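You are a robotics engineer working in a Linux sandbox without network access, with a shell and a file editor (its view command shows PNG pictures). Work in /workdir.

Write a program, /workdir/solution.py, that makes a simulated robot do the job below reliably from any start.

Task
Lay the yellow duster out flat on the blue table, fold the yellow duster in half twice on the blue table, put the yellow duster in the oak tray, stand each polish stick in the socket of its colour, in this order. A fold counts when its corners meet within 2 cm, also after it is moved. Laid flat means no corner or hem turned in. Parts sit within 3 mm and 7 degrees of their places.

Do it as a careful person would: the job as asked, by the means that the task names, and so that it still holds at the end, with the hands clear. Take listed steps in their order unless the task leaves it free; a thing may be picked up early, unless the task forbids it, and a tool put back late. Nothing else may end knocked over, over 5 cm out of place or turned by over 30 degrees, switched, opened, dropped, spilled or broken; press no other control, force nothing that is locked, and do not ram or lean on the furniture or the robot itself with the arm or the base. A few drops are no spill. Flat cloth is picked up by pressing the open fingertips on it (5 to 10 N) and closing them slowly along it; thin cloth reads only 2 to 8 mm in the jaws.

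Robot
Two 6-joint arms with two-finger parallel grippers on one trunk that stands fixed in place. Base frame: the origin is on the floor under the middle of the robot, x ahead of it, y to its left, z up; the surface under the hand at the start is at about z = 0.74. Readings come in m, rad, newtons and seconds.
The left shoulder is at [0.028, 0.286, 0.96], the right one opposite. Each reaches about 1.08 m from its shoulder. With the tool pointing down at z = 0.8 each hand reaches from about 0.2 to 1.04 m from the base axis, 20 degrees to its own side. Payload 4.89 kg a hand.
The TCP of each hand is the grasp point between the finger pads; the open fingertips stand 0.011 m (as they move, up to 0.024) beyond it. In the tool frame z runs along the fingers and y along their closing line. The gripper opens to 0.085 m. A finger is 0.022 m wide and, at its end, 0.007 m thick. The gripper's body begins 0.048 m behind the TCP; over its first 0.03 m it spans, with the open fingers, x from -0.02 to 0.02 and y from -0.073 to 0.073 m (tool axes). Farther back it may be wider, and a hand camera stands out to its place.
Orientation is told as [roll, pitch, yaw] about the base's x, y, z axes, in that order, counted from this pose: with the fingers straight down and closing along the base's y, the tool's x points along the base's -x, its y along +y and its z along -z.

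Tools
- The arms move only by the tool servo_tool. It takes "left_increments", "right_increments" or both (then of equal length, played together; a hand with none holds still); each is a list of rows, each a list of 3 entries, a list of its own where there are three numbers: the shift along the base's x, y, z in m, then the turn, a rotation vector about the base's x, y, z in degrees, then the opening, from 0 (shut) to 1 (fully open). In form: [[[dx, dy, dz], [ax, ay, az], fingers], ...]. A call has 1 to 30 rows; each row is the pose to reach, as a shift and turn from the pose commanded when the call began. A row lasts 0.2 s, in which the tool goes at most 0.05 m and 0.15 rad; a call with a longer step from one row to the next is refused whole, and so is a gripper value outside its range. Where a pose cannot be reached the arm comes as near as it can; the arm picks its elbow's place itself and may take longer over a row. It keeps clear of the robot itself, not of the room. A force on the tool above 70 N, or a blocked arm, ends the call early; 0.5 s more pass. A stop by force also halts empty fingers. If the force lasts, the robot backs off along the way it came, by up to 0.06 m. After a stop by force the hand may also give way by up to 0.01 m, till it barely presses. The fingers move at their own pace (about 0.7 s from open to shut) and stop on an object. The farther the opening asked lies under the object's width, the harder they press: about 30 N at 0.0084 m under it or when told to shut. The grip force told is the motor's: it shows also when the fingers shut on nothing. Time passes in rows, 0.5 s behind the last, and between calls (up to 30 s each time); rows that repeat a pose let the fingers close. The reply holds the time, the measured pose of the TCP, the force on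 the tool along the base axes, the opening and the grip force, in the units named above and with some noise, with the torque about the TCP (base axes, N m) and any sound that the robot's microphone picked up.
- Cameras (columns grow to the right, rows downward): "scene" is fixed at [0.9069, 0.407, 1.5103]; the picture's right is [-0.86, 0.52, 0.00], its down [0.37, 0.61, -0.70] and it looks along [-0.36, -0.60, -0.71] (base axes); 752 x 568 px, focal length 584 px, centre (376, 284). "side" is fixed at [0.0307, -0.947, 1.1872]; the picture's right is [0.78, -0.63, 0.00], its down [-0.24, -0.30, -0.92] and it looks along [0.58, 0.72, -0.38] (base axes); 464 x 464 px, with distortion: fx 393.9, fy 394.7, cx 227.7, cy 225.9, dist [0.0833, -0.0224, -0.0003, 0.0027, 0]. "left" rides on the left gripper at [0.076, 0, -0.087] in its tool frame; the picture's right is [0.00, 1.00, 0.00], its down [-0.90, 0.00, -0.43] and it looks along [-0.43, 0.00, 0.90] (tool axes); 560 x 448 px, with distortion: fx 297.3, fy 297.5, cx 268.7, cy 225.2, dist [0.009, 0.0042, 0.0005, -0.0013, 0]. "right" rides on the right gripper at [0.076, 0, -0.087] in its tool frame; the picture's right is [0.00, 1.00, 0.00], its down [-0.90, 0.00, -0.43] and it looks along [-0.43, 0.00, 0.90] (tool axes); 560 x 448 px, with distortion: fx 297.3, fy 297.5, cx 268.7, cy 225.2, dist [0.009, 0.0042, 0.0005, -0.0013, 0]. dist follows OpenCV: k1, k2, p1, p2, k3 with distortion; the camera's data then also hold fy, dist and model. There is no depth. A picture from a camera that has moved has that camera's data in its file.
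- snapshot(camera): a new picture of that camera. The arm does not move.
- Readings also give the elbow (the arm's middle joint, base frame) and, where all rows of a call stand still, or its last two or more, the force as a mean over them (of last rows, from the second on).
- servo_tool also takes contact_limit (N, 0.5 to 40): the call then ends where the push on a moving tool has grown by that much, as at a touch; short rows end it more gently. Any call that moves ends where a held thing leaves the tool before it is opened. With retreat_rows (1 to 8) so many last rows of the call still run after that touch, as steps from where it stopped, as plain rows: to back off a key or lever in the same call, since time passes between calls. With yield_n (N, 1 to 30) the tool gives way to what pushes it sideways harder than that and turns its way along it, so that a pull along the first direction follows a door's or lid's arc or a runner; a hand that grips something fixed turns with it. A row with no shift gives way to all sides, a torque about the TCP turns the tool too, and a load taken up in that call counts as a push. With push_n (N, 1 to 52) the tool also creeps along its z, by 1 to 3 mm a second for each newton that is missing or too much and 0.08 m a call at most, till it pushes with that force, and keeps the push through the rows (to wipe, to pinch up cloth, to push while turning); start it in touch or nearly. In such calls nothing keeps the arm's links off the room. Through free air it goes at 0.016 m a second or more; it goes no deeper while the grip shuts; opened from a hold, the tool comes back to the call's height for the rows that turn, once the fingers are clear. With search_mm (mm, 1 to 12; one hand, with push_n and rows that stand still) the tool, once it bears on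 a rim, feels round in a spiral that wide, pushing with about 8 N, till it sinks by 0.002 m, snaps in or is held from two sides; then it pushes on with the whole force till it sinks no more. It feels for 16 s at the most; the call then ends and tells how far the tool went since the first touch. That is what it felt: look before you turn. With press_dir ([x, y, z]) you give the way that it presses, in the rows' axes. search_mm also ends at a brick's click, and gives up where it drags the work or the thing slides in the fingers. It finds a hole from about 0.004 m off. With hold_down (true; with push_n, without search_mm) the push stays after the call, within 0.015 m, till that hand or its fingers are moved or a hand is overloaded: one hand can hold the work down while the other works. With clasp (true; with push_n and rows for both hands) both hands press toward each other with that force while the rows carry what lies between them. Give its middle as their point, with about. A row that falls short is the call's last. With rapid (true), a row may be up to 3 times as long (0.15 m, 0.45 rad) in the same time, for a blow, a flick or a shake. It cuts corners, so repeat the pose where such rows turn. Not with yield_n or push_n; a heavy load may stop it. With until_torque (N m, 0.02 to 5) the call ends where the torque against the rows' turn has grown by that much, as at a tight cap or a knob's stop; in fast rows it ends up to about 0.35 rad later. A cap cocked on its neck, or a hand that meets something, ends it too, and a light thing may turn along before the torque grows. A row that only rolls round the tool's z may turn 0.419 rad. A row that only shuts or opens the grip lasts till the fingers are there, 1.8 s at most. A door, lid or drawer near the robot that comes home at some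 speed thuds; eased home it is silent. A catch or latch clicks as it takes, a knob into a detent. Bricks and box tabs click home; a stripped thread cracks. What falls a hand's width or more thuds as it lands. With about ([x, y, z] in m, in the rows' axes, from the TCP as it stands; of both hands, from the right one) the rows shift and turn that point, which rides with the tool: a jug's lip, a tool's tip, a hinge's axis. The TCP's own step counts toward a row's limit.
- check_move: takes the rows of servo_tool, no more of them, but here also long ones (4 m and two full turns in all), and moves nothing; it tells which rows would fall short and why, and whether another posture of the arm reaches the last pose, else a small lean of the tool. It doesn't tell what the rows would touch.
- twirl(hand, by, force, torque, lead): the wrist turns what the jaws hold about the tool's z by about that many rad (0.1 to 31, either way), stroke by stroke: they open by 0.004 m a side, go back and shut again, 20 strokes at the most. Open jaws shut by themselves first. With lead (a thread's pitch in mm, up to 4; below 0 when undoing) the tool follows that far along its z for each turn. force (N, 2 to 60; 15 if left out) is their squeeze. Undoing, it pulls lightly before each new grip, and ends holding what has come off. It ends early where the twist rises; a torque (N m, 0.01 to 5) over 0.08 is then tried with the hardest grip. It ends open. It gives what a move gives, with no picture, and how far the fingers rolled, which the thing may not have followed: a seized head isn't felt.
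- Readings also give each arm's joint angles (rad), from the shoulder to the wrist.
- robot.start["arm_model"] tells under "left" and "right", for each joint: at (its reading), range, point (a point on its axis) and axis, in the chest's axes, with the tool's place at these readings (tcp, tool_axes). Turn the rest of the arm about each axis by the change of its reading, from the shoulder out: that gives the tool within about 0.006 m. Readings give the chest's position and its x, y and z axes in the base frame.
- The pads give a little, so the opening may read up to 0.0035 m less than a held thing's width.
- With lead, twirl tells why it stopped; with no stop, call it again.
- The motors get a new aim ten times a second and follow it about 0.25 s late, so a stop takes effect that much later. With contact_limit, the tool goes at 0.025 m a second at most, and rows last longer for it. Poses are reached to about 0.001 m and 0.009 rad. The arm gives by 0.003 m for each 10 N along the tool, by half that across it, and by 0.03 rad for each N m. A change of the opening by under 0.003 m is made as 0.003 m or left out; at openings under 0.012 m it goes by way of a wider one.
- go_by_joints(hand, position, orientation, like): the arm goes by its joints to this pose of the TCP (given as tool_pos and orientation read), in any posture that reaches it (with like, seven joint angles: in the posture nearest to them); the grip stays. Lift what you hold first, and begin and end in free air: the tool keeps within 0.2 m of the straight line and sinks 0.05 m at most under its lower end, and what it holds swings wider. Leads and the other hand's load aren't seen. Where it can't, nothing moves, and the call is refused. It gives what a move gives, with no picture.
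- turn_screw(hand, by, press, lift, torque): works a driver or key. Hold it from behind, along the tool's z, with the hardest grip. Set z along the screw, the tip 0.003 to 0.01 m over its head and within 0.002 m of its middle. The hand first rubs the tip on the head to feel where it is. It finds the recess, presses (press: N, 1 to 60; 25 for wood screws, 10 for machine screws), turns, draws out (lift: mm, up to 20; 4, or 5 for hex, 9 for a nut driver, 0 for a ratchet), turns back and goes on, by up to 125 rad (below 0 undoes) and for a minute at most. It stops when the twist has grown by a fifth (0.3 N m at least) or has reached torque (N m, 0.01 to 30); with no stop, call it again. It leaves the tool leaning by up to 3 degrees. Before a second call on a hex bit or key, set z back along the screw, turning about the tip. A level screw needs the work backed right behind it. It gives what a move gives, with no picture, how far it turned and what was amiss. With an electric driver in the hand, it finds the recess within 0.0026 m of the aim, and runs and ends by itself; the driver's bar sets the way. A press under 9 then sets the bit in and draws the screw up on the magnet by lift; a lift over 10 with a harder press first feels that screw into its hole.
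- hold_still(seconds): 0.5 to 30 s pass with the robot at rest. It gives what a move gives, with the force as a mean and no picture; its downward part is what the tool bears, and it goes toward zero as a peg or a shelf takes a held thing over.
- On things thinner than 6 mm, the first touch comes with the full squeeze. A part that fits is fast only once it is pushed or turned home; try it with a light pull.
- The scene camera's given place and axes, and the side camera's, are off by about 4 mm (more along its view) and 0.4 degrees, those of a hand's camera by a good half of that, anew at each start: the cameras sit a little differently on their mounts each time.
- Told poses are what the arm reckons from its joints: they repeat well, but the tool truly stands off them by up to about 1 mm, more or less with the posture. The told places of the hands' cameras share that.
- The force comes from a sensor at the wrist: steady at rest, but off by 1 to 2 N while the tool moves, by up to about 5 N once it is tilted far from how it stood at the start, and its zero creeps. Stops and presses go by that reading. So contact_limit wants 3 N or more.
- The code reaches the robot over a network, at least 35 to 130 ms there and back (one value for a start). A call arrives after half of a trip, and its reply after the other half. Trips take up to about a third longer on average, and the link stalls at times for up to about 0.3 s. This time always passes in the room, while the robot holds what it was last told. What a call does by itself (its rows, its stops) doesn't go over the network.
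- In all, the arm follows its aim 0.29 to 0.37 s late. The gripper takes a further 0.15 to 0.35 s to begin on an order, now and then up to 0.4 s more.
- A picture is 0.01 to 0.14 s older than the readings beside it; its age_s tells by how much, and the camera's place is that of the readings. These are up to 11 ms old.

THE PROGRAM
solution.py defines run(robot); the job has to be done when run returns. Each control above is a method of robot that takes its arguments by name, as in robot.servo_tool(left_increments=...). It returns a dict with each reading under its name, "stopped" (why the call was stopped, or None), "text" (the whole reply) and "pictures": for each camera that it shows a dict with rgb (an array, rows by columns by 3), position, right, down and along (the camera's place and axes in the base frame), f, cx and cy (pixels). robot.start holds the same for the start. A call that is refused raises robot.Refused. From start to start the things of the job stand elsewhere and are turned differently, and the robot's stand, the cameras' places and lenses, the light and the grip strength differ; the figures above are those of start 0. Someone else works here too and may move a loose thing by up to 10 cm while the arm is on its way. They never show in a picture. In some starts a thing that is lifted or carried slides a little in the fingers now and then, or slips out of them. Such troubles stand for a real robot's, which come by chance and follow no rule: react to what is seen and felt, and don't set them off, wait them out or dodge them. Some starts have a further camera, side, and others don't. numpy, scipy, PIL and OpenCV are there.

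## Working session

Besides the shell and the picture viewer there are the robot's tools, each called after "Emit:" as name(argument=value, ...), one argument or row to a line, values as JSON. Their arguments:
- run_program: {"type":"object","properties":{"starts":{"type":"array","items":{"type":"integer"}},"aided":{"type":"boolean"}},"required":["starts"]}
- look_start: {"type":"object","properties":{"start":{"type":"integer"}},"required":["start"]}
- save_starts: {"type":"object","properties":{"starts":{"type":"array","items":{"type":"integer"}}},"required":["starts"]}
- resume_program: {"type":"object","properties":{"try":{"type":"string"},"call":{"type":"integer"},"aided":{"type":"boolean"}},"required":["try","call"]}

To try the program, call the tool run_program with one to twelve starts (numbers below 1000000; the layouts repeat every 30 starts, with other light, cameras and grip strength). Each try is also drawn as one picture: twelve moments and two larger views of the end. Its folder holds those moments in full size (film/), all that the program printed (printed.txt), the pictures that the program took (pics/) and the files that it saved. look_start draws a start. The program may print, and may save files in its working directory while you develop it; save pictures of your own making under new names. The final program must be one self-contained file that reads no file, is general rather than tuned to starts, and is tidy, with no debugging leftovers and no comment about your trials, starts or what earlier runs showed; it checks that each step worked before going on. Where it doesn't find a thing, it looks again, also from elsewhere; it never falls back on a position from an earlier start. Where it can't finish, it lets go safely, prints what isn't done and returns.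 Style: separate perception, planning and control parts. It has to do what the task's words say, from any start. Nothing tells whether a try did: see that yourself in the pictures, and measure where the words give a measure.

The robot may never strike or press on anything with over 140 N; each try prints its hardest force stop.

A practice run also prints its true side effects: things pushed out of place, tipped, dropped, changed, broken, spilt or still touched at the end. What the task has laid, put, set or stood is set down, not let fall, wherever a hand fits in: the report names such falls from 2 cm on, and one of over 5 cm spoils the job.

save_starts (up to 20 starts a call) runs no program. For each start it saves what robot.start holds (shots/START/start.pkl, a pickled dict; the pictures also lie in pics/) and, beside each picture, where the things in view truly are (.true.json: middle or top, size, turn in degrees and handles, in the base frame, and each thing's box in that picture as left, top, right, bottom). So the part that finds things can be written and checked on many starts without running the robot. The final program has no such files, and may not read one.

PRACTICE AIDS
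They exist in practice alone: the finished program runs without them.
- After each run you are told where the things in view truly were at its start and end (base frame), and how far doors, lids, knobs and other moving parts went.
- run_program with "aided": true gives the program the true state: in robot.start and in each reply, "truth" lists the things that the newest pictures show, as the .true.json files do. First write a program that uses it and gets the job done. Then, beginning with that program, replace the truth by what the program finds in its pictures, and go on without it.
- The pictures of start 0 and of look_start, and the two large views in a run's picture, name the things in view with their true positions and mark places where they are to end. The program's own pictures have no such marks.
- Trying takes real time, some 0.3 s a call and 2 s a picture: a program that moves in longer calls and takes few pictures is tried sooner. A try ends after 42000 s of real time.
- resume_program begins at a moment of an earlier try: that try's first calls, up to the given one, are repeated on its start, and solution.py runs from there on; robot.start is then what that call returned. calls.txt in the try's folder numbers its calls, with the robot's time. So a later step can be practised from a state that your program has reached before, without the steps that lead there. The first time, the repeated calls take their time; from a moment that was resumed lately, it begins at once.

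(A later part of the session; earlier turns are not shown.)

```bash
cd /workdir; mkdir -p dev v; cat > dev/lst.py <<'E'
import json,pickle,numpy as np,cv2,glob
for i in range(40):
    s=pickle.load(open(f'shots/{i}/start.pkl','rb'))
    th={}
    for f in glob.glob(f'shots/{i}/pics/*.true.json'):
        for t in json.load(open(f))['things']: th[t['name']]=t
    print('==',i,list(s['pictures']),s['left_tool_pos'],s['right_tool_pos'],np.round(s['pictures']['scene']['position'],2), s['pictures']['scene']['rgb'].shape, s['pictures']['scene']['f'])
    for n,t in th.items():
        if n=='yellow duster': print('   ',n,t['centre'],t['own_corners'],t['lies_open'],t['top_z'])
        elif n=='duster tray':continue
        elif 'polish stick' in n and 'stand' not in n: print('   ',n[:5],t['centre'][:2],t['size'],t['tilt'],end=';')
        else: print('   ',n,t.get('centre',t.get('top')),t['size'],t['yaw'],end=';')
    print()
E
python3 dev/lst.py
```

```text
== 0 ['scene', 'right', 'left', 'side'] [0.5343, 0.169, 1.0741] [0.6168, -0.3647, 1.0363] [0.91 0.41 1.51] (568, 752, 3) 584.2
    yellow duster [0.487, -0.053, 0.76] [[0.517, 0.044, 0.742], [0.574, -0.115, 0.741], [0.405, -0.068, 0.77], [0.454, 0.042, 0.741]] 0.35 0.808
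    blue table [0.698, -0.255, 0.74] [1.21, 0.68] -90.0;    red p [0.795, 0.106] [0.026, 0.026, 0.06] 0;    white [0.885, -0.003] [0.026, 0.026, 0.06] 0;    green [0.699, 0.087] [0.026, 0.026, 0.06] 0;    blue  [0.632, 0.179] [0.026, 0.026, 0.06] 0;    polish stick stand [0.688, -0.545, 0.754] [0.194, 0.048, 0.028] -90.0;    oak tray [0.517, -0.584, 0.754] [0.22, 0.22, 0.028] -97.0;
== 1 ['scene', 'right', 'left', 'side'] [0.5268, 0.2802, 1.066] [0.536, -0.1642, 1.0348] [0.06 0.65 1.41] (568, 752, 3) 780.3
    yellow duster [0.486, 0.227, 0.758] [[0.535, 0.279, 0.741], [0.533, 0.14, 0.741], [0.447, 0.232, 0.782], [0.448, 0.306, 0.741]] 0.35 0.797
    blue table [0.648, -0.055, 0.74] [1.21, 0.68] -90.0;    red p [0.619, 0.07] [0.026, 0.026, 0.06] 0;    white [0.634, 0.364] [0.026, 0.026, 0.06] 0;    green [0.709, 0.196] [0.026, 0.026, 0.06] 0;    blue  [0.727, 0.38] [0.026, 0.026, 0.06] 0;    oak tray [0.464, -0.326, 0.754] [0.22, 0.22, 0.028] -95.0;    polish stick stand [0.638, -0.345, 0.754] [0.194, 0.048, 0.028] -90.0;
== 2 ['scene', 'right', 'left', 'side'] [0.4466, 0.4962, 1.0583] [0.4733, 0.0331, 1.0775] [ 1.05 -0.36  1.39] (568, 752, 3) 595.4
    yellow duster [0.718, 0.658, 0.768] [[0.714, 0.7, 0.741], [0.79, 0.6, 0.741], [0.66, 0.626, 0.78], [0.701, 0.708, 0.741]] 0.22 0.818
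    blue table [0.848, 0.345, 0.74] [1.21, 0.68] -90.0;    red p [0.971, 0.662] [0.026, 0.026, 0.06] 0;    white [0.807, 0.353] [0.026, 0.026, 0.06] 0;    green [0.879, 0.485] [0.026, 0.026, 0.06] 0;    blue  [0.76, 0.722] [0.026, 0.026, 0.06] 0;    oak tray [0.645, 0.072, 0.754] [0.22, 0.22, 0.028] -81.0;
== 3 ['scene', 'right', 'left', 'side'] [0.5551, 0.2407, 1.0503] [0.5464, -0.1245, 1.0118] [-0.   -0.65  1.47] (568, 752, 3) 780.3
    yellow duster [0.432, 0.181, 0.759] [[0.487, 0.233, 0.741], [0.461, 0.085, 0.741], [0.419, 0.15, 0.766], [0.421, 0.258, 0.751]] 0.3 0.798
    blue table [0.648, -0.055, 0.74] [1.21, 0.68] -90.0;    red p [0.74, 0.219] [0.026, 0.026, 0.06] 0;    white [0.717, 0.046] [0.026, 0.026, 0.06] 0;    green [0.536, 0.004] [0.026, 0.026, 0.06] 0;    blue  [0.681, 0.404] [0.026, 0.026, 0.06] 0;    polish stick stand [0.638, -0.345, 0.754] [0.194, 0.048, 0.028] -90.0;    oak tray [0.452, -0.393, 0.754] [0.22, 0.22, 0.028] -81.0;
== 4 ['scene', 'right', 'left', 'side'] [0.5299, 0.1824, 1.032] [0.7088, -0.3494, 0.9892] [0.7  0.36 1.71] (568, 752, 3) 504.2
    yellow duster [0.487, 0.126, 0.759] [[0.518, 0.198, 0.741], [0.55, 0.06, 0.741], [0.439, 0.122, 0.789], [0.442, 0.207, 0.741]] 0.31 0.804
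    blue table [0.698, -0.155, 0.74] [1.21, 0.68] -90.0;    red p [0.719, -0.041] [0.026, 0.026, 0.06] 0;    white [0.745, 0.277] [0.026, 0.026, 0.06] 0;    green [0.696, 0.098] [0.026, 0.026, 0.06] 0;    blue  [0.638, 0.259] [0.026, 0.026, 0.06] 0;    polish stick stand [0.688, -0.445, 0.754] [0.194, 0.048, 0.028] -90.0;    oak tray [0.5, -0.491, 0.754] [0.22, 0.22, 0.028] -81.0;
== 5 ['scene', 'right', 'left', 'side'] [0.6495, 0.2064, 1.0234] [0.523, -0.2016, 1.0283] [ 0.78 -0.71  1.59] (568, 752, 3) 518.5
    yellow duster [0.537, 0.13, 0.758] [[0.579, 0.188, 0.741], [0.606, 0.058, 0.741], [0.482, 0.131, 0.776], [0.515, 0.191, 0.741]] 0.34 0.8
    blue table [0.748, -0.155, 0.74] [1.21, 0.68] -90.0;    red p [0.665, -0.054] [0.026, 0.026, 0.06] 0;    white [0.772, 0.211] [0.026, 0.026, 0.06] 0;    green [0.854, 0.129] [0.026, 0.026, 0.06] 0;    blue  [0.743, 0.005] [0.026, 0.026, 0.06] 0;    oak tray [0.555, -0.433, 0.754] [0.22, 0.22, 0.028] -83.0;    polish stick stand [0.738, -0.445, 0.754] [0.194, 0.048, 0.028] -90.0;
== 6 ['scene', 'right', 'left', 'side'] [0.5512, 0.103, 1.0832] [0.5171, -0.3435, 0.9936] [ 0.78 -0.96  1.55] (568, 752, 3) 523.3
    yellow duster [0.568, 0.044, 0.756] [[0.621, 0.098, 0.741], [0.632, -0.036, 0.741], [0.514, 0.046, 0.778], [0.523, 0.112, 0.741]] 0.36 0.794
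    blue table [0.748, -0.255, 0.74] [1.21, 0.68] -90.0;    red p [0.815, 0.075] [0.026, 0.026, 0.06] 0;    white [0.733, -0.109] [0.026, 0.026, 0.06] 0;    green [0.815, 0.162] [0.026, 0.026, 0.06] 0;    blue  [0.854, -0.148] [0.026, 0.026, 0.06] 0;    oak tray [0.546, -0.588, 0.754] [0.22, 0.22, 0.028] -83.0;    polish stick stand [0.738, -0.545, 0.754] [0.194, 0.048, 0.028] -90.0;
== 7 ['scene', 'right', 'left', 'side'] [0.6424, 0.0776, 1.0075] [0.6029, -0.3921, 1.0955] [0.87 0.34 1.57] (568, 752, 3) 536.6
    yellow duster [0.457, -0.038, 0.758] [[0.504, 0.024, 0.741], [0.554, -0.11, 0.741], [0.399, -0.036, 0.769], [0.425, 0.025, 0.741]] 0.37 0.799
    blue table [0.698, -0.255, 0.74] [1.21, 0.68] -90.0;    red p [0.799, 0.127] [0.026, 0.026, 0.06] 0;    white [0.709, 0.073] [0.026, 0.026, 0.06] 0;    green [0.603, -0.162] [0.026, 0.026, 0.06] 0;    blue  [0.788, -0.123] [0.026, 0.026, 0.06] 0;    polish stick stand [0.688, -0.545, 0.754] [0.194, 0.048, 0.028] -90.0;    oak tray [0.494, -0.584, 0.754] [0.22, 0.22, 0.028] -91.0;
== 8 ['scene', 'right', 'left', 'side'] [0.7124, 0.275, 1.0007] [0.6477, -0.3094, 1.0831] [ 0.17 -0.84  1.42] (568, 752, 3) 648.1
    yellow duster [0.553, 0.042, 0.758] [[0.574, 0.115, 0.741], [0.627, -0.013, 0.741], [0.491, 0.038, 0.755], [0.489, 0.105, 0.741]] 0.33 0.793
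    blue table [0.698, -0.205, 0.74] [1.21, 0.68] -90.0;    red p [0.786, 0.289] [0.026, 0.026, 0.06] 0;    white [0.661, 0.022] [0.026, 0.026, 0.06] 0;    green [0.81, 0.171] [0.026, 0.026, 0.06] 0;    blue  [0.704, 0.213] [0.026, 0.026, 0.06] 0;    polish stick stand [0.688, -0.495, 0.754] [0.194, 0.048, 0.028] -90.0;    oak tray [0.501, -0.458, 0.754] [0.22, 0.22, 0.028] -93.0;
== 9 ['scene', 'right', 'left', 'side'] [0.4108, 0.5332, 1.0355] [0.5602, 0.0271, 1.0795] [ 0.33 -0.63  1.39] (568, 752, 3) 577.8
    yellow duster [0.514, 0.476, 0.758] [[0.536, 0.554, 0.754], [0.572, 0.415, 0.741], [0.406, 0.351, 0.741], [0.458, 0.565, 0.741]] 0.41 0.802
    blue table [0.698, 0.195, 0.74] [1.21, 0.68] -90.0;    red p [0.852, 0.6] [0.026, 0.026, 0.06] 0;    white [0.744, 0.233] [0.026, 0.026, 0.06] 0;    green [0.81, 0.359] [0.026, 0.026, 0.06] 0;    blue  [0.791, 0.465] [0.026, 0.026, 0.06] 0;    polish stick stand [0.688, -0.095, 0.754] [0.194, 0.048, 0.028] -90.0;    oak tray [0.509, -0.141, 0.754] [0.22, 0.22, 0.028] -100.0;
== 10 ['scene', 'right', 'left', 'side'] [0.6125, 0.3403, 1.0161] [0.5444, -0.1341, 1.0246] [ 0.82 -0.9   1.79] (568, 752, 3) 755.4
    yellow duster [0.633, 0.203, 0.764] [[0.65, 0.272, 0.741], [0.691, 0.135, 0.741], [0.575, 0.206, 0.778], [0.588, 0.288, 0.744]] 0.26 0.818
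    blue table [0.848, -0.055, 0.74] [1.21, 0.68] -90.0;    red p [0.805, 0.35] [0.026, 0.026, 0.06] 0;    white [1.008, 0.146] [0.026, 0.026, 0.06] 0;    green [0.831, 0.082] [0.026, 0.026, 0.06] 0;    blue  [0.842, 0.143] [0.026, 0.026, 0.06] 0;    oak tray [0.652, -0.297, 0.754] [0.22, 0.22, 0.028] -81.0;
== 11 ['scene', 'right', 'left', 'side'] [0.585, 0.2394, 1.0601] [0.5724, -0.2651, 1.006] [ 0.93 -0.82  1.46] (568, 752, 3) 529.5
    yellow duster [0.544, 0.212, 0.758] [[0.595, 0.286, 0.741], [0.6, 0.121, 0.741], [0.495, 0.213, 0.758], [0.495, 0.284, 0.741]] 0.33 0.794
    blue table [0.748, -0.105, 0.74] [1.21, 0.68] -90.0;    red p [0.86, 0.02] [0.026, 0.026, 0.06] 0;    white [0.809, 0.068] [0.026, 0.026, 0.06] 0;    green [0.734, 0.153] [0.026, 0.026, 0.06] 0;    blue  [0.891, 0.157] [0.026, 0.026, 0.06] 0;    oak tray [0.555, -0.443, 0.754] [0.22, 0.22, 0.028] -73.0;    polish stick stand [0.738, -0.395, 0.754] [0.194, 0.048, 0.028] -90.0;
== 12 ['scene', 'right', 'left', 'side'] [0.6038, 0.2475, 1.0454] [0.5256, -0.195, 1.0041] [ 0.8  -0.72  1.59] (568, 752, 3) 523.2
    yellow duster [0.472, 0.135, 0.758] [[0.522, 0.191, 0.741], [0.537, 0.054, 0.741], [0.408, 0.136, 0.772], [0.431, 0.213, 0.741]] 0.36 0.795
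    blue table [0.698, -0.155, 0.74] [1.21, 0.68] -90.0;    red p [0.822, 0.18] [0.026, 0.026, 0.06] 0;    white [0.72, 0.099] [0.026, 0.026, 0.06] 0;    green [0.619, 0.252] [0.026, 0.026, 0.06] 0;    blue  [0.764, 0.2] [0.026, 0.026, 0.06] 0;    oak tray [0.523, -0.447, 0.754] [0.22, 0.22, 0.028] -97.0;    polish stick stand [0.688, -0.445, 0.754] [0.194, 0.048, 0.028] -90.0;
== 13 ['scene', 'right', 'left', 'side'] [0.6011, 0.1785, 1.0213] [0.4985, -0.3441, 1.047] [ 0.92 -0.79  1.58] (568, 752, 3) 523.3
    yellow duster [0.597, 0.033, 0.758] [[0.653, 0.084, 0.741], [0.634, -0.061, 0.741], [0.556, 0.036, 0.781], [0.587, 0.124, 0.744]] 0.34 0.799
    blue table [0.748, -0.255, 0.74] [1.21, 0.68] -90.0;    red p [0.838, 0.003] [0.026, 0.026, 0.06] 0;    white [0.79, 0.078] [0.026, 0.026, 0.06] 0;    green [0.689, 0.074] [0.026, 0.026, 0.06] 0;    blue  [0.671, 0.158] [0.026, 0.026, 0.06] 0;    oak tray [0.567, -0.542, 0.754] [0.22, 0.22, 0.028] -96.0;    polish stick stand [0.738, -0.545, 0.754] [0.194, 0.048, 0.028] -90.0;
== 14 ['scene', 'right', 'left', 'side'] [0.584, 0.1675, 1.0543] [0.6593, -0.395, 1.0386] [ 1.01 -0.96  1.89] (568, 752, 3) 709.1
    yellow duster [0.584, -0.005, 0.76] [[0.58, 0.073, 0.741], [0.693, -0.043, 0.741], [0.545, -0.015, 0.772], [0.527, 0.061, 0.741]] 0.35 0.803
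    blue table [0.798, -0.205, 0.74] [1.21, 0.68] -90.0;    red p [0.811, 0.217] [0.026, 0.026, 0.06] 0;    white [0.797, -0.04] [0.026, 0.026, 0.06] 0;    green [0.811, 0.009] [0.026, 0.026, 0.06] 0;    blue  [0.885, -0.091] [0.026, 0.026, 0.06] 0;    oak tray [0.604, -0.529, 0.754] [0.22, 0.22, 0.028] -85.0;    polish stick stand [0.788, -0.495, 0.754] [0.194, 0.048, 0.028] -90.0;
== 15 ['scene', 'right', 'left', 'side'] [0.6078, 0.4717, 1.034] [0.5573, -0.0595, 1.0549] [ 0.85 -0.58  1.49] (568, 752, 3) 570.3
    yellow duster [0.478, 0.253, 0.762] [[0.495, 0.328, 0.741], [0.563, 0.192, 0.743], [0.401, 0.243, 0.777], [0.436, 0.341, 0.741]] 0.3 0.805
    blue table [0.698, -0.005, 0.74] [1.21, 0.68] -90.0;    red p [0.807, 0.317] [0.026, 0.026, 0.06] 0;    white [0.794, 0.236] [0.026, 0.026, 0.06] 0;    green [0.785, 0.389] [0.026, 0.026, 0.06] 0;    blue  [0.711, 0.376] [0.026, 0.026, 0.06] 0;    oak tray [0.493, -0.238, 0.754] [0.22, 0.22, 0.028] -94.0;    polish stick stand [0.688, -0.295, 0.754] [0.194, 0.048, 0.028] -90.0;
== 16 ['scene', 'right', 'left', 'side'] [0.5373, 0.1589, 1.0597] [0.4882, -0.3544, 1.0536] [1.02 0.25 1.64] (568, 752, 3) 519.1
    yellow duster [0.676, -0.016, 0.755] [[0.703, 0.059, 0.741], [0.761, -0.072, 0.741], [0.624, -0.02, 0.774], [0.628, 0.049, 0.741]] 0.37 0.79
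    blue table [0.848, -0.255, 0.74] [1.21, 0.68] -90.0;    red p [0.848, 0.073] [0.026, 0.026, 0.06] 0;    white [0.809, -0.075] [0.026, 0.026, 0.06] 0;    green [0.943, 0.15] [0.026, 0.026, 0.06] 0;    blue  [0.92, -0.044] [0.026, 0.026, 0.06] 0;    oak tray [0.659, -0.493, 0.754] [0.22, 0.22, 0.028] -90.0;
== 17 ['scene', 'right', 'left', 'side'] [0.5752, 0.2199, 0.9974] [0.5629, -0.2686, 1.0152] [0.88 0.54 1.39] (568, 752, 3) 611.7
    yellow duster [0.526, 0.129, 0.756] [[0.556, 0.213, 0.742], [0.607, 0.066, 0.741], [0.456, 0.131, 0.75], [0.486, 0.214, 0.741]] 0.37 0.796
    blue table [0.698, -0.105, 0.74] [1.21, 0.68] -90.0;    red p [0.715, 0.077] [0.026, 0.026, 0.06] 0;    white [0.791, 0.108] [0.026, 0.026, 0.06] 0;    green [0.747, 0.195] [0.026, 0.026, 0.06] 0;    blue  [0.693, 0.234] [0.026, 0.026, 0.06] 0;    oak tray [0.531, -0.332, 0.754] [0.22, 0.22, 0.028] -90.0;    polish stick stand [0.688, -0.395, 0.754] [0.194, 0.048, 0.028] -90.0;
== 18 ['scene', 'right', 'left', 'side'] [0.6526, 0.3545, 1.0579] [0.5491, -0.1132, 1.0788] [0.93 0.62 1.45] (568, 752, 3) 555.8
    yellow duster [0.592, 0.196, 0.756] [[0.636, 0.254, 0.741], [0.654, 0.117, 0.741], [0.543, 0.203, 0.758], [0.564, 0.272, 0.741]] 0.36 0.791
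    blue table [0.798, -0.055, 0.74] [1.21, 0.68] -90.0;    red p [0.769, 0.074] [0.026, 0.026, 0.06] 0;    white [0.626, 0.339] [0.026, 0.026, 0.06] 0;    green [0.654, 0.044] [0.026, 0.026, 0.06] 0;    blue  [0.816, 0.331] [0.026, 0.026, 0.06] 0;    oak tray [0.581, -0.349, 0.754] [0.22, 0.22, 0.028] -93.0;
== 19 ['scene', 'right', 'left', 'side'] [0.617, 0.2899, 1.0298] [0.5195, -0.2107, 0.9918] [0.88 0.95 1.57] (568, 752, 3) 780.3
    yellow duster [0.578, 0.098, 0.757] [[0.622, 0.159, 0.741], [0.639, 0.02, 0.741], [0.536, 0.099, 0.78], [0.534, 0.18, 0.741]] 0.35 0.794
    blue table [0.698, -0.155, 0.74] [1.21, 0.68] -90.0;    red p [0.834, 0.266] [0.026, 0.026, 0.06] 0;    white [0.773, 0.183] [0.026, 0.026, 0.06] 0;    green [0.659, 0.271] [0.026, 0.026, 0.06] 0;    blue  [0.846, 0.024] [0.026, 0.026, 0.06] 0;    oak tray [0.506, -0.451, 0.754] [0.22, 0.22, 0.028] -79.0;    polish stick stand [0.688, -0.445, 0.754] [0.194, 0.048, 0.028] -90.0;
== 20 ['scene', 'right', 'left', 'side'] [0.5939, 0.2029, 1.0123] [0.5577, -0.2466, 0.9969] [ 0.83 -0.72  1.42] (568, 752, 3) 567.1
    yellow duster [0.422, 0.202, 0.758] [[0.493, 0.262, 0.746], [0.456, 0.099, 0.741], [0.38, 0.213, 0.79], [0.399, 0.28, 0.741]] 0.34 0.799
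    blue table [0.648, -0.105, 0.74] [1.21, 0.68] -90.0;    red p [0.629, 0.119] [0.026, 0.026, 0.06] 0;    white [0.738, 0.212] [0.026, 0.026, 0.06] 0;    green [0.77, 0.059] [0.026, 0.026, 0.06] 0;    blue  [0.673, 0.033] [0.026, 0.026, 0.06] 0;    oak tray [0.455, -0.336, 0.754] [0.22, 0.22, 0.028] -82.0;    polish stick stand [0.638, -0.395, 0.754] [0.194, 0.048, 0.028] -90.0;
== 21 ['scene', 'right', 'left', 'side'] [0.5298, 0.1851, 1.0818] [0.5654, -0.2832, 1.0547] [0.71 0.67 1.44] (568, 752, 3) 537.5
    yellow duster [0.456, 0.145, 0.758] [[0.505, 0.198, 0.741], [0.517, 0.066, 0.741], [0.404, 0.154, 0.772], [0.429, 0.22, 0.741]] 0.35 0.804
    blue table [0.698, -0.105, 0.74] [1.21, 0.68] -90.0;    red p [0.776, -0.013] [0.026, 0.026, 0.06] 0;    white [0.578, -0.034] [0.026, 0.026, 0.06] 0;    green [0.832, 0.256] [0.026, 0.026, 0.06] 0;    blue  [0.702, 0.341] [0.026, 0.026, 0.06] 0;    oak tray [0.524, -0.312, 0.754] [0.22, 0.22, 0.028] -98.0;    polish stick stand [0.688, -0.395, 0.754] [0.194, 0.048, 0.028] -90.0;
== 22 ['scene', 'right', 'left', 'side'] [0.5529, 0.0924, 0.9899] [0.5474, -0.4223, 1.0046] [ 0.72 -0.97  1.48] (568, 752, 3) 521.6
    yellow duster [0.52, -0.004, 0.759] [[0.582, 0.039, 0.741], [0.554, -0.099, 0.741], [0.48, 0.003, 0.791], [0.507, 0.075, 0.741]] 0.31 0.796
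    blue table [0.748, -0.255, 0.74] [1.21, 0.68] -90.0;    red p [0.721, -0.058] [0.026, 0.026, 0.06] 0;    white [0.839, 0.014] [0.026, 0.026, 0.06] 0;    green [0.737, 0.145] [0.026, 0.026, 0.06] 0;    blue  [0.881, -0.174] [0.026, 0.026, 0.06] 0;    oak tray [0.536, -0.569, 0.754] [0.22, 0.22, 0.028] -94.0;    polish stick stand [0.738, -0.545, 0.754] [0.194, 0.048, 0.028] -90.0;
== 23 ['scene', 'right', 'left', 'side'] [0.6517, 0.2497, 1.044] [0.5818, -0.1734, 1.0085] [ 0.91 -0.75  1.88] (568, 752, 3) 780.3
    yellow duster [0.528, 0.192, 0.756] [[0.578, 0.254, 0.741], [0.6, 0.12, 0.741], [0.479, 0.199, 0.77], [0.498, 0.257, 0.741]] 0.36 0.79
    blue table [0.748, -0.105, 0.74] [1.21, 0.68] -90.0;    red p [0.843, 0.163] [0.026, 0.026, 0.06] 0;    white [0.751, 0.166] [0.026, 0.026, 0.06] 0;    green [0.832, 0.1] [0.026, 0.026, 0.06] 0;    blue  [0.664, 0.338] [0.026, 0.026, 0.06] 0;    oak tray [0.537, -0.317, 0.754] [0.22, 0.22, 0.028] -90.0;    polish stick stand [0.738, -0.395, 0.754] [0.194, 0.048, 0.028] -90.0;
== 24 ['scene', 'right', 'left', 'side'] [0.6255, 0.314, 0.9932] [0.5062, -0.2419, 1.0804] [ 0.83 -0.52  1.67] (568, 752, 3) 551.5
    yellow duster [0.436, 0.198, 0.759] [[0.476, 0.247, 0.746], [0.463, 0.109, 0.741], [0.401, 0.219, 0.772], [0.432, 0.293, 0.741]] 0.31 0.802
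    blue table [0.648, -0.105, 0.74] [1.21, 0.68] -90.0;    red p [0.488, -0.026] [0.026, 0.026, 0.06] 0;    white [0.744, 0.093] [0.026, 0.026, 0.06] 0;    green [0.567, 0.374] [0.026, 0.026, 0.06] 0;    blue  [0.763, -0.038] [0.026, 0.026, 0.06] 0;    oak tray [0.446, -0.379, 0.754] [0.22, 0.22, 0.028] -100.0;    polish stick stand [0.638, -0.395, 0.754] [0.194, 0.048, 0.028] -90.0;
== 25 ['scene', 'right', 'left', 'side'] [0.6008, 0.2639, 1.0231] [0.6831, -0.3097, 1.0245] [ 0.93 -0.74  1.92] (568, 752, 3) 755.4
    yellow duster [0.507, 0.191, 0.759] [[0.554, 0.25, 0.741], [0.558, 0.11, 0.741], [0.468, 0.203, 0.781], [0.478, 0.276, 0.741]] 0.33 0.796
    blue table [0.748, -0.105, 0.74] [1.21, 0.68] -90.0;    red p [0.78, 0.041] [0.026, 0.026, 0.06] 0;    white [0.852, 0.103] [0.026, 0.026, 0.06] 0;    green [0.715, 0.294] [0.026, 0.026, 0.06] 0;    blue  [0.771, 0.143] [0.026, 0.026, 0.06] 0;    polish stick stand [0.738, -0.395, 0.754] [0.194, 0.048, 0.028] -90.0;    oak tray [0.526, -0.379, 0.754] [0.22, 0.22, 0.028] -90.0;
== 26 ['scene', 'right', 'left', 'side'] [0.5325, 0.1746, 1.0919] [0.5054, -0.2422, 1.091] [0.9  0.57 1.41] (568, 752, 3) 661.3
    yellow duster [0.529, 0.141, 0.762] [[0.578, 0.195, 0.741], [0.581, 0.065, 0.741], [0.497, 0.146, 0.799], [0.495, 0.211, 0.741]] 0.28 0.804
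    blue table [0.748, -0.155, 0.74] [1.21, 0.68] -90.0;    red p [0.69, -0.042] [0.026, 0.026, 0.06] 0;    white [0.805, 0.134] [0.026, 0.026, 0.06] 0;    green [0.972, -0.088] [0.026, 0.026, 0.06] 0;    blue  [0.76, 0.004] [0.026, 0.026, 0.06] 0;    oak tray [0.561, -0.339, 0.754] [0.22, 0.22, 0.028] -97.0;
== 27 ['scene', 'right', 'left', 'side'] [0.5982, 0.2925, 1.0123] [0.6046, -0.2519, 1.0065] [0.82 0.59 1.46] (568, 752, 3) 547.8
    yellow duster [0.535, 0.213, 0.758] [[0.603, 0.257, 0.745], [0.553, 0.104, 0.741], [0.501, 0.212, 0.791], [0.499, 0.295, 0.741]] 0.33 0.804
    blue table [0.698, -0.105, 0.74] [1.21, 0.68] -90.0;    red p [0.718, 0.099] [0.026, 0.026, 0.06] 0;    white [0.795, 0.0] [0.026, 0.026, 0.06] 0;    green [0.818, 0.249] [0.026, 0.026, 0.06] 0;    blue  [0.637, 0.27] [0.026, 0.026, 0.06] 0;    polish stick stand [0.688, -0.395, 0.754] [0.194, 0.048, 0.028] -90.0;    oak tray [0.525, -0.44, 0.754] [0.22, 0.22, 0.028] -83.0;
== 28 ['scene', 'right', 'left', 'side'] [0.5103, 0.233, 1.0449] [0.6063, -0.212, 0.9891] [0.97 0.49 1.57] (568, 752, 3) 535.1
    yellow duster [0.633, 0.122, 0.758] [[0.694, 0.174, 0.741], [0.7, 0.04, 0.741], [0.572, 0.111, 0.781], [0.598, 0.17, 0.741]] 0.34 0.792
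    blue table [0.848, -0.155, 0.74] [1.21, 0.68] -90.0;    red p [0.863, 0.199] [0.026, 0.026, 0.06] 0;    white [0.746, -0.032] [0.026, 0.026, 0.06] 0;    green [0.81, 0.312] [0.026, 0.026, 0.06] 0;    blue  [0.97, -0.09] [0.026, 0.026, 0.06] 0;    oak tray [0.636, -0.372, 0.754] [0.22, 0.22, 0.028] -89.0;    polish stick stand [0.838, -0.445, 0.754] [0.194, 0.048, 0.028] -90.0;
== 29 ['scene', 'right', 'left', 'side'] [0.5569, 0.37, 1.0832] [0.5398, -0.1533, 1.0728] [0.93 0.67 1.44] (568, 752, 3) 561.7
    yellow duster [0.541, 0.213, 0.761] [[0.607, 0.247, 0.741], [0.56, 0.114, 0.741], [0.497, 0.223, 0.783], [0.532, 0.286, 0.741]] 0.31 0.805
    blue table [0.698, -0.005, 0.74] [1.21, 0.68] -90.0;    red p [0.901, 0.128] [0.026, 0.026, 0.06] 0;    white [0.737, 0.235] [0.026, 0.026, 0.06] 0;    green [0.557, 0.377] [0.026, 0.026, 0.06] 0;    blue  [0.759, 0.4] [0.026, 0.026, 0.06] 0;    oak tray [0.506, -0.329, 0.754] [0.22, 0.22, 0.028] -104.0;    polish stick stand [0.688, -0.295, 0.754] [0.194, 0.048, 0.028] -90.0;
== 30 ['scene', 'right', 'left', 'side'] [0.5506, 0.1049, 1.0394] [0.6427, -0.3307, 1.0047] [0.88 0.31 1.62] (568, 752, 3) 559.1
    yellow duster [0.487, -0.053, 0.76] [[0.517, 0.044, 0.742], [0.574, -0.115, 0.741], [0.405, -0.068, 0.77], [0.454, 0.042, 0.741]] 0.35 0.808
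    blue table [0.698, -0.255, 0.74] [1.21, 0.68] -90.0;    red p [0.795, 0.106] [0.026, 0.026, 0.06] 0;    white [0.885, -0.003] [0.026, 0.026, 0.06] 0;    green [0.699, 0.087] [0.026, 0.026, 0.06] 0;    blue  [0.632, 0.179] [0.026, 0.026, 0.06] 0;    polish stick stand [0.688, -0.545, 0.754] [0.194, 0.048, 0.028] -90.0;    oak tray [0.517, -0.584, 0.754] [0.22, 0.22, 0.028] -97.0;
== 31 ['scene', 'right', 'left', 'side'] [0.5545, 0.2937, 1.0188] [0.5484, -0.1153, 1.0218] [ 0.05 -0.67  1.44] (568, 752, 3) 732.9
    yellow duster [0.486, 0.228, 0.758] [[0.535, 0.279, 0.741], [0.532, 0.141, 0.741], [0.447, 0.233, 0.782], [0.448, 0.306, 0.741]] 0.35 0.797
    blue table [0.648, -0.055, 0.74] [1.21, 0.68] -90.0;    red p [0.619, 0.07] [0.026, 0.026, 0.06] 0;    white [0.634, 0.365] [0.026, 0.026, 0.06] 0;    green [0.709, 0.196] [0.026, 0.026, 0.06] 0;    blue  [0.727, 0.38] [0.026, 0.026, 0.06] 0;    oak tray [0.465, -0.325, 0.754] [0.22, 0.22, 0.028] -95.0;    polish stick stand [0.638, -0.345, 0.754] [0.194, 0.048, 0.028] -90.0;
== 32 ['scene', 'right', 'left', 'side'] [0.4166, 0.4944, 1.0889] [0.5603, 0.0114, 1.0678] [ 0.91 -0.35  1.46] (568, 752, 3) 548.1
    yellow duster [0.718, 0.658, 0.768] [[0.714, 0.7, 0.741], [0.79, 0.6, 0.741], [0.66, 0.626, 0.78], [0.701, 0.708, 0.741]] 0.22 0.818
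    blue table [0.848, 0.345, 0.74] [1.21, 0.68] -90.0;    red p [0.971, 0.662] [0.026, 0.026, 0.06] 0;    white [0.807, 0.353] [0.026, 0.026, 0.06] 0;    green [0.879, 0.485] [0.026, 0.026, 0.06] 0;    blue  [0.76, 0.722] [0.026, 0.026, 0.06] 0;    oak tray [0.645, 0.072, 0.754] [0.22, 0.22, 0.028] -81.0;    polish stick stand [0.838, 0.055, 0.754] [0.194, 0.048, 0.028] -90.0;
== 33 ['scene', 'right', 'left', 'side'] [0.5451, 0.3611, 1.0062] [0.5257, -0.1951, 1.0828] [0.8  0.49 1.66] (568, 752, 3) 507.3
    yellow duster [0.432, 0.181, 0.759] [[0.487, 0.233, 0.741], [0.461, 0.085, 0.741], [0.419, 0.15, 0.766], [0.421, 0.258, 0.751]] 0.3 0.798
    blue table [0.648, -0.055, 0.74] [1.21, 0.68] -90.0;    red p [0.74, 0.219] [0.026, 0.026, 0.06] 0;    white [0.717, 0.046] [0.026, 0.026, 0.06] 0;    green [0.536, 0.004] [0.026, 0.026, 0.06] 0;    blue  [0.681, 0.404] [0.026, 0.026, 0.06] 0;    polish stick stand [0.638, -0.345, 0.754] [0.194, 0.048, 0.028] -90.0;    oak tray [0.452, -0.393, 0.754] [0.22, 0.22, 0.028] -81.0;
== 34 ['scene', 'right', 'left', 'side'] [0.5703, 0.2259, 1.0147] [0.6489, -0.2366, 1.009] [0.88 0.48 1.55] (568, 752, 3) 532.9
    yellow duster [0.487, 0.126, 0.759] [[0.518, 0.197, 0.741], [0.55, 0.06, 0.741], [0.439, 0.122, 0.789], [0.442, 0.207, 0.741]] 0.31 0.804
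    blue table [0.698, -0.155, 0.74] [1.21, 0.68] -90.0;    red p [0.719, -0.041] [0.026, 0.026, 0.06] 0;    white [0.745, 0.276] [0.026, 0.026, 0.06] 0;    green [0.696, 0.097] [0.026, 0.026, 0.06] 0;    blue  [0.638, 0.259] [0.026, 0.026, 0.06] 0;    polish stick stand [0.688, -0.445, 0.754] [0.194, 0.048, 0.028] -90.0;    oak tray [0.5, -0.491, 0.754] [0.22, 0.22, 0.028] -81.0;
== 35 ['scene', 'right', 'left', 'side'] [0.6161, 0.2801, 1.0906] [0.6278, -0.2711, 1.0903] [0.89 0.61 1.36] (568, 752, 3) 618.8
    yellow duster [0.537, 0.13, 0.758] [[0.579, 0.188, 0.741], [0.606, 0.058, 0.741], [0.482, 0.131, 0.776], [0.515, 0.191, 0.741]] 0.34 0.8
    blue table [0.748, -0.155, 0.74] [1.21, 0.68] -90.0;    red p [0.665, -0.054] [0.026, 0.026, 0.06] 0;    white [0.772, 0.211] [0.026, 0.026, 0.06] 0;    green [0.854, 0.129] [0.026, 0.026, 0.06] 0;    blue  [0.743, 0.005] [0.026, 0.026, 0.06] 0;    oak tray [0.555, -0.433, 0.754] [0.22, 0.22, 0.028] -83.0;    polish stick stand [0.738, -0.445, 0.754] [0.194, 0.048, 0.028] -90.0;
== 36 ['scene', 'right', 'left', 'side'] [0.6803, 0.2044, 1.0287] [0.5585, -0.3665, 0.9979] [ 0.04 -0.84  1.4 ] (568, 752, 3) 655.1
    yellow duster [0.568, 0.043, 0.756] [[0.621, 0.098, 0.741], [0.632, -0.036, 0.741], [0.514, 0.046, 0.778], [0.523, 0.112, 0.741]] 0.36 0.794
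    blue table [0.748, -0.255, 0.74] [1.21, 0.68] -90.0;    red p [0.815, 0.075] [0.026, 0.026, 0.06] 0;    white [0.733, -0.11] [0.026, 0.026, 0.06] 0;    green [0.815, 0.161] [0.026, 0.026, 0.06] 0;    blue  [0.854, -0.148] [0.026, 0.026, 0.06] 0;    oak tray [0.546, -0.589, 0.754] [0.22, 0.22, 0.028] -83.0;    polish stick stand [0.738, -0.545, 0.754] [0.194, 0.048, 0.028] -90.0;
== 37 ['scene', 'right', 'left', 'side'] [0.551, 0.1018, 1.08] [0.5055, -0.3983, 1.0206] [ 0.91 -0.9   1.53] (568, 752, 3) 555.8
    yellow duster [0.457, -0.038, 0.758] [[0.504, 0.024, 0.741], [0.554, -0.11, 0.741], [0.399, -0.036, 0.769], [0.425, 0.025, 0.741]] 0.37 0.799
    blue table [0.698, -0.255, 0.74] [1.21, 0.68] -90.0;    red p [0.799, 0.127] [0.026, 0.026, 0.06] 0;    white [0.709, 0.073] [0.026, 0.026, 0.06] 0;    green [0.603, -0.162] [0.026, 0.026, 0.06] 0;    blue  [0.788, -0.123] [0.026, 0.026, 0.06] 0;    oak tray [0.494, -0.584, 0.754] [0.22, 0.22, 0.028] -91.0;    polish stick stand [0.688, -0.545, 0.754] [0.194, 0.048, 0.028] -90.0;
== 38 ['scene', 'right', 'left', 'side'] [0.5383, 0.1572, 1.0663] [0.6729, -0.2856, 1.0623] [ 0.22 -0.85  1.46] (568, 752, 3) 639.0
    yellow duster [0.553, 0.042, 0.758] [[0.574, 0.115, 0.741], [0.627, -0.013, 0.741], [0.491, 0.038, 0.755], [0.489, 0.105, 0.741]] 0.33 0.793
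    blue table [0.698, -0.205, 0.74] [1.21, 0.68] -90.0;    red p [0.786, 0.289] [0.026, 0.026, 0.06] 0;    white [0.661, 0.022] [0.026, 0.026, 0.06] 0;    green [0.81, 0.171] [0.026, 0.026, 0.06] 0;    blue  [0.704, 0.213] [0.026, 0.026, 0.06] 0;    polish stick stand [0.688, -0.495, 0.754] [0.194, 0.048, 0.028] -90.0;    oak tray [0.501, -0.458, 0.754] [0.22, 0.22, 0.028] -93.0;
== 39 ['scene', 'right', 'left', 'side'] [0.4594, 0.4164, 1.0112] [0.5601, -0.0185, 1.0074] [0.79 1.2  1.73] (568, 752, 3) 748.3
    yellow duster [0.514, 0.476, 0.758] [[0.536, 0.554, 0.754], [0.572, 0.415, 0.741], [0.406, 0.351, 0.741], [0.458, 0.565, 0.741]] 0.41 0.802
    blue table [0.698, 0.195, 0.74] [1.21, 0.68] -90.0;    red p [0.852, 0.6] [0.026, 0.026, 0.06] 0;    white [0.744, 0.233] [0.026, 0.026, 0.06] 0;    green [0.81, 0.359] [0.026, 0.026, 0.06] 0;    blue  [0.791, 0.465] [0.026, 0.026, 0.06] 0;    oak tray [0.509, -0.141, 0.754] [0.22, 0.22, 0.028] -100.0;    polish stick stand [0.688, -0.095, 0.754] [0.194, 0.048, 0.028] -90.0;
```

```bash
cd /workdir; cat > dev/mont.py <<'E'
import sys,cv2,numpy as np
def mont(files,out,cols=4,w=480,labels=None):
    ims=[]
    for k,f in enumerate(files):
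        im=cv2.imread(f) if isinstance(f,str) else f
        if im is None: im=np.zeros((100,100,3),np.uint8)
        h=int(w*0.8)
        s=min(w/im.shape[1],h/im.shape[0])
        im=cv2.resize(im,(int(im.shape[1]*s),int(im.shape[0]*s)),interpolation=cv2.INTER_AREA if s<1 else cv2.INTER_CUBIC)
        c=np.zeros((h,w,3),np.uint8); c[:im.shape[0],:im.shape[1]]=im
        lab=labels[k] if labels else (f[-34:] if isinstance(f,str) else str(k))
        cv2.putText(c,lab,(3,14),0,0.45,(0,0,0),3);cv2.putText(c,lab,(3,14),0,0.45,(255,255,255),1)
        ims.append(c)
    while len(ims)%cols: ims.append(np.zeros_like(ims[0]))
    cv2.imwrite(out,np.vstack([np.hstack(ims[i:i+cols]) for i in range(0,len(ims),cols)]))
if __name__=='__main__':
    mont(sys.argv[4:],sys.argv[1],int(sys.argv[2]),int(sys.argv[3]))
E
python3 dev/mont.py v/a.jpg 4 480 $(for i in $(seq 0 15); do echo shots/$i/pics/000_scene.png; done); python3 dev/mont.py v/b.jpg 4 480 $(for i in $(seq 16 31); do echo shots/$i/pics/000_scene.png; done)
```

```text
(no output)
```

View /workdir/v/a.jpg

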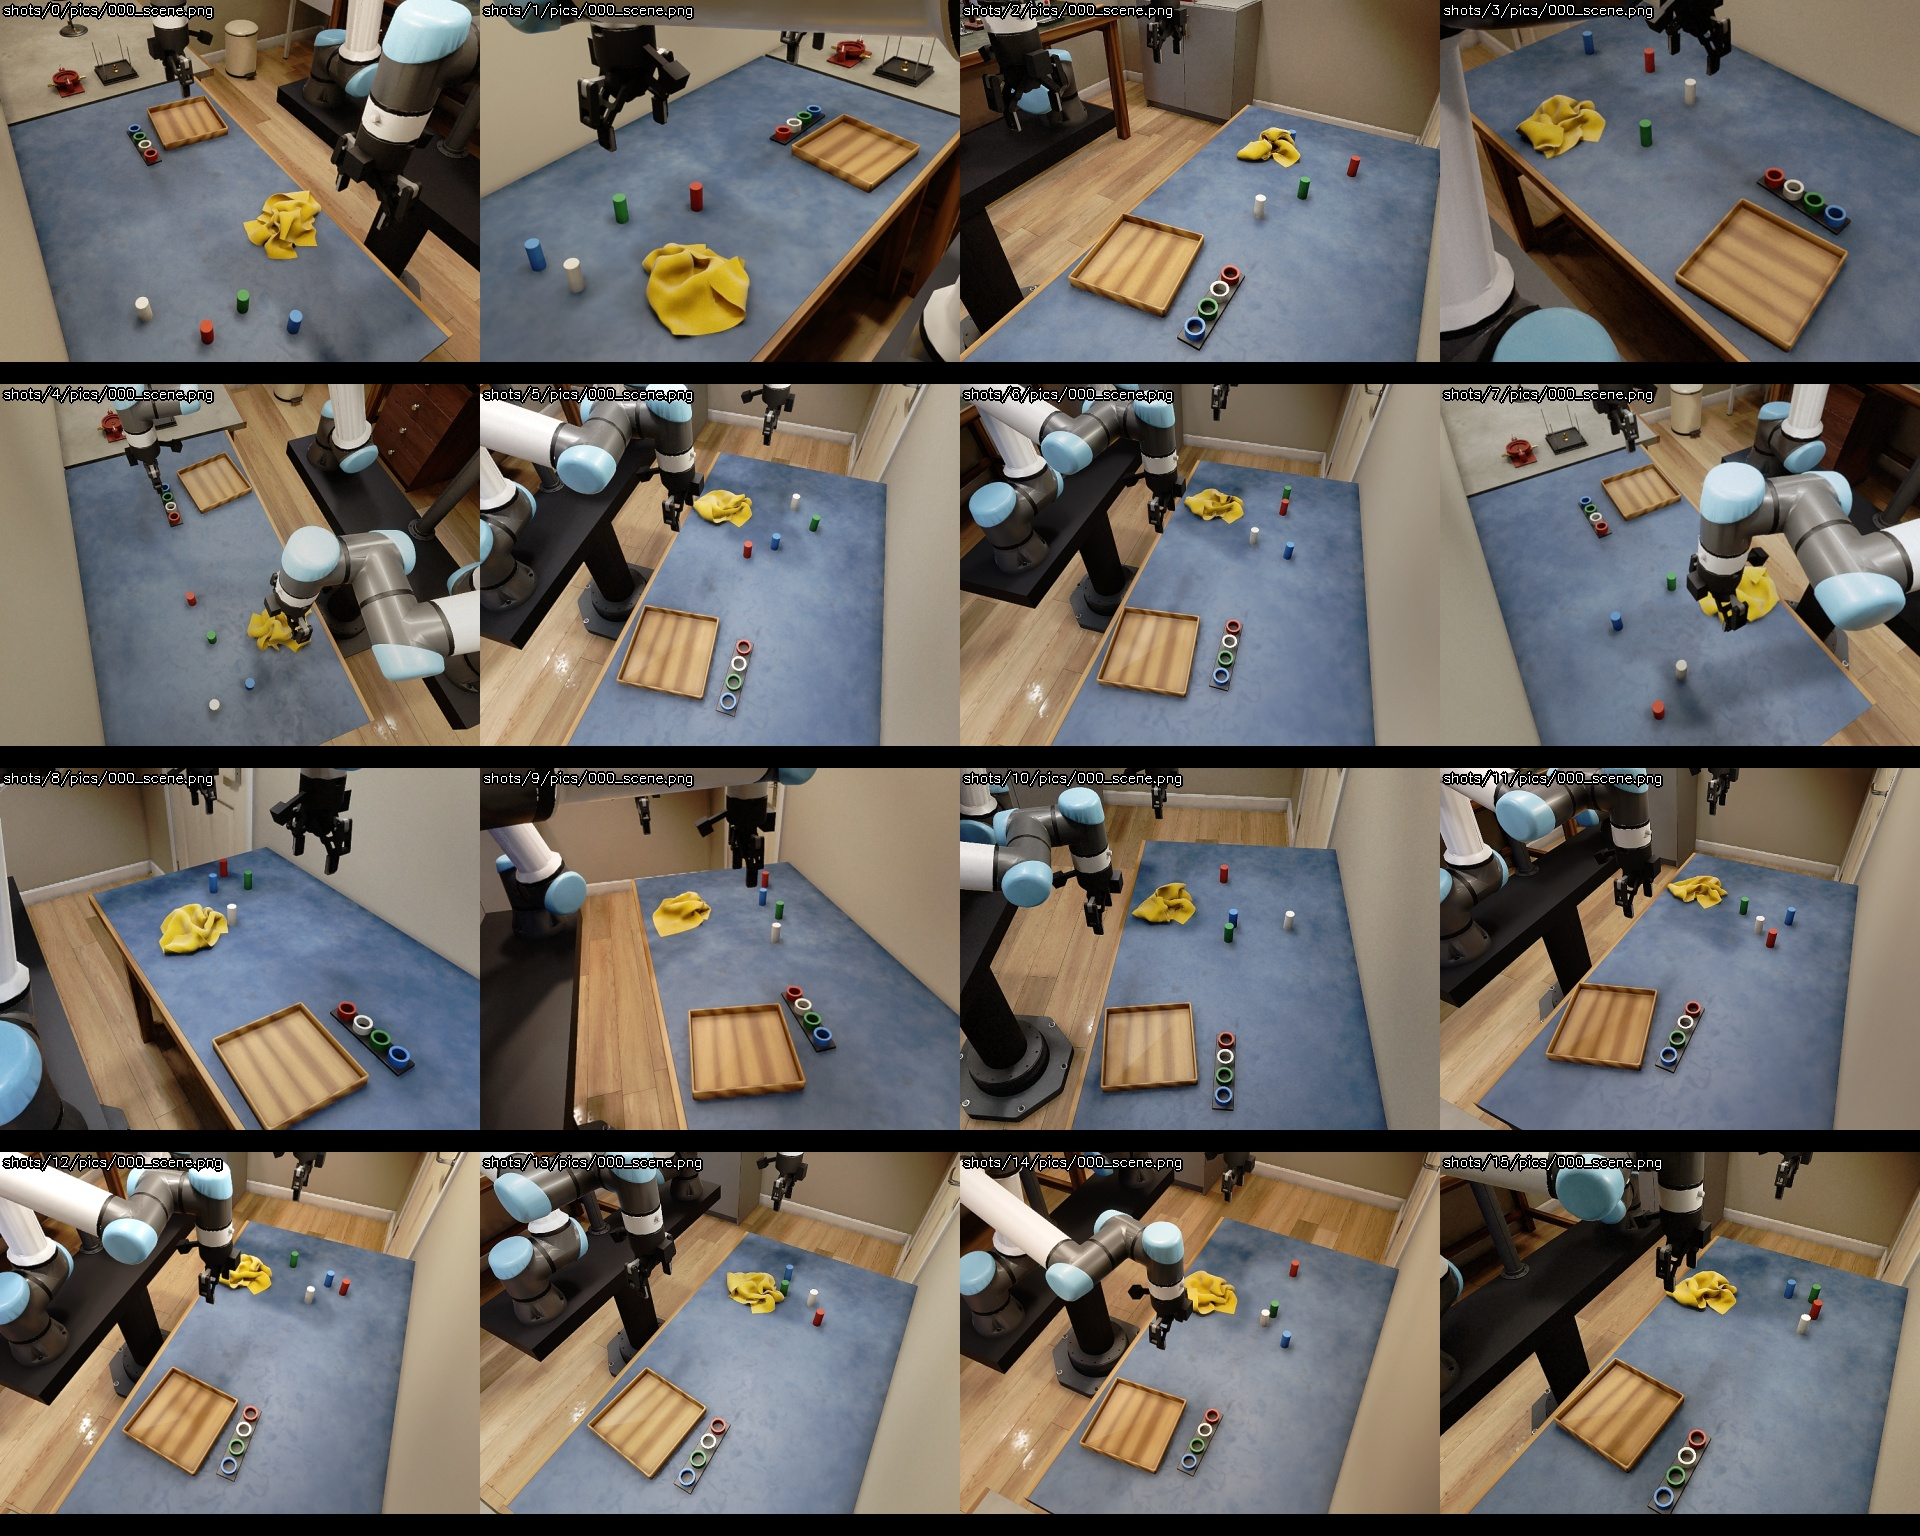

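```bash
cd /workdir; python3 dev/mont.py v/a.jpg 4 480 $(for i in 1 2 3 4 5 8 9 10 13 14 20 24; do echo shots/$i/pics/000_left.png; done)
```

```text
(no output)
```

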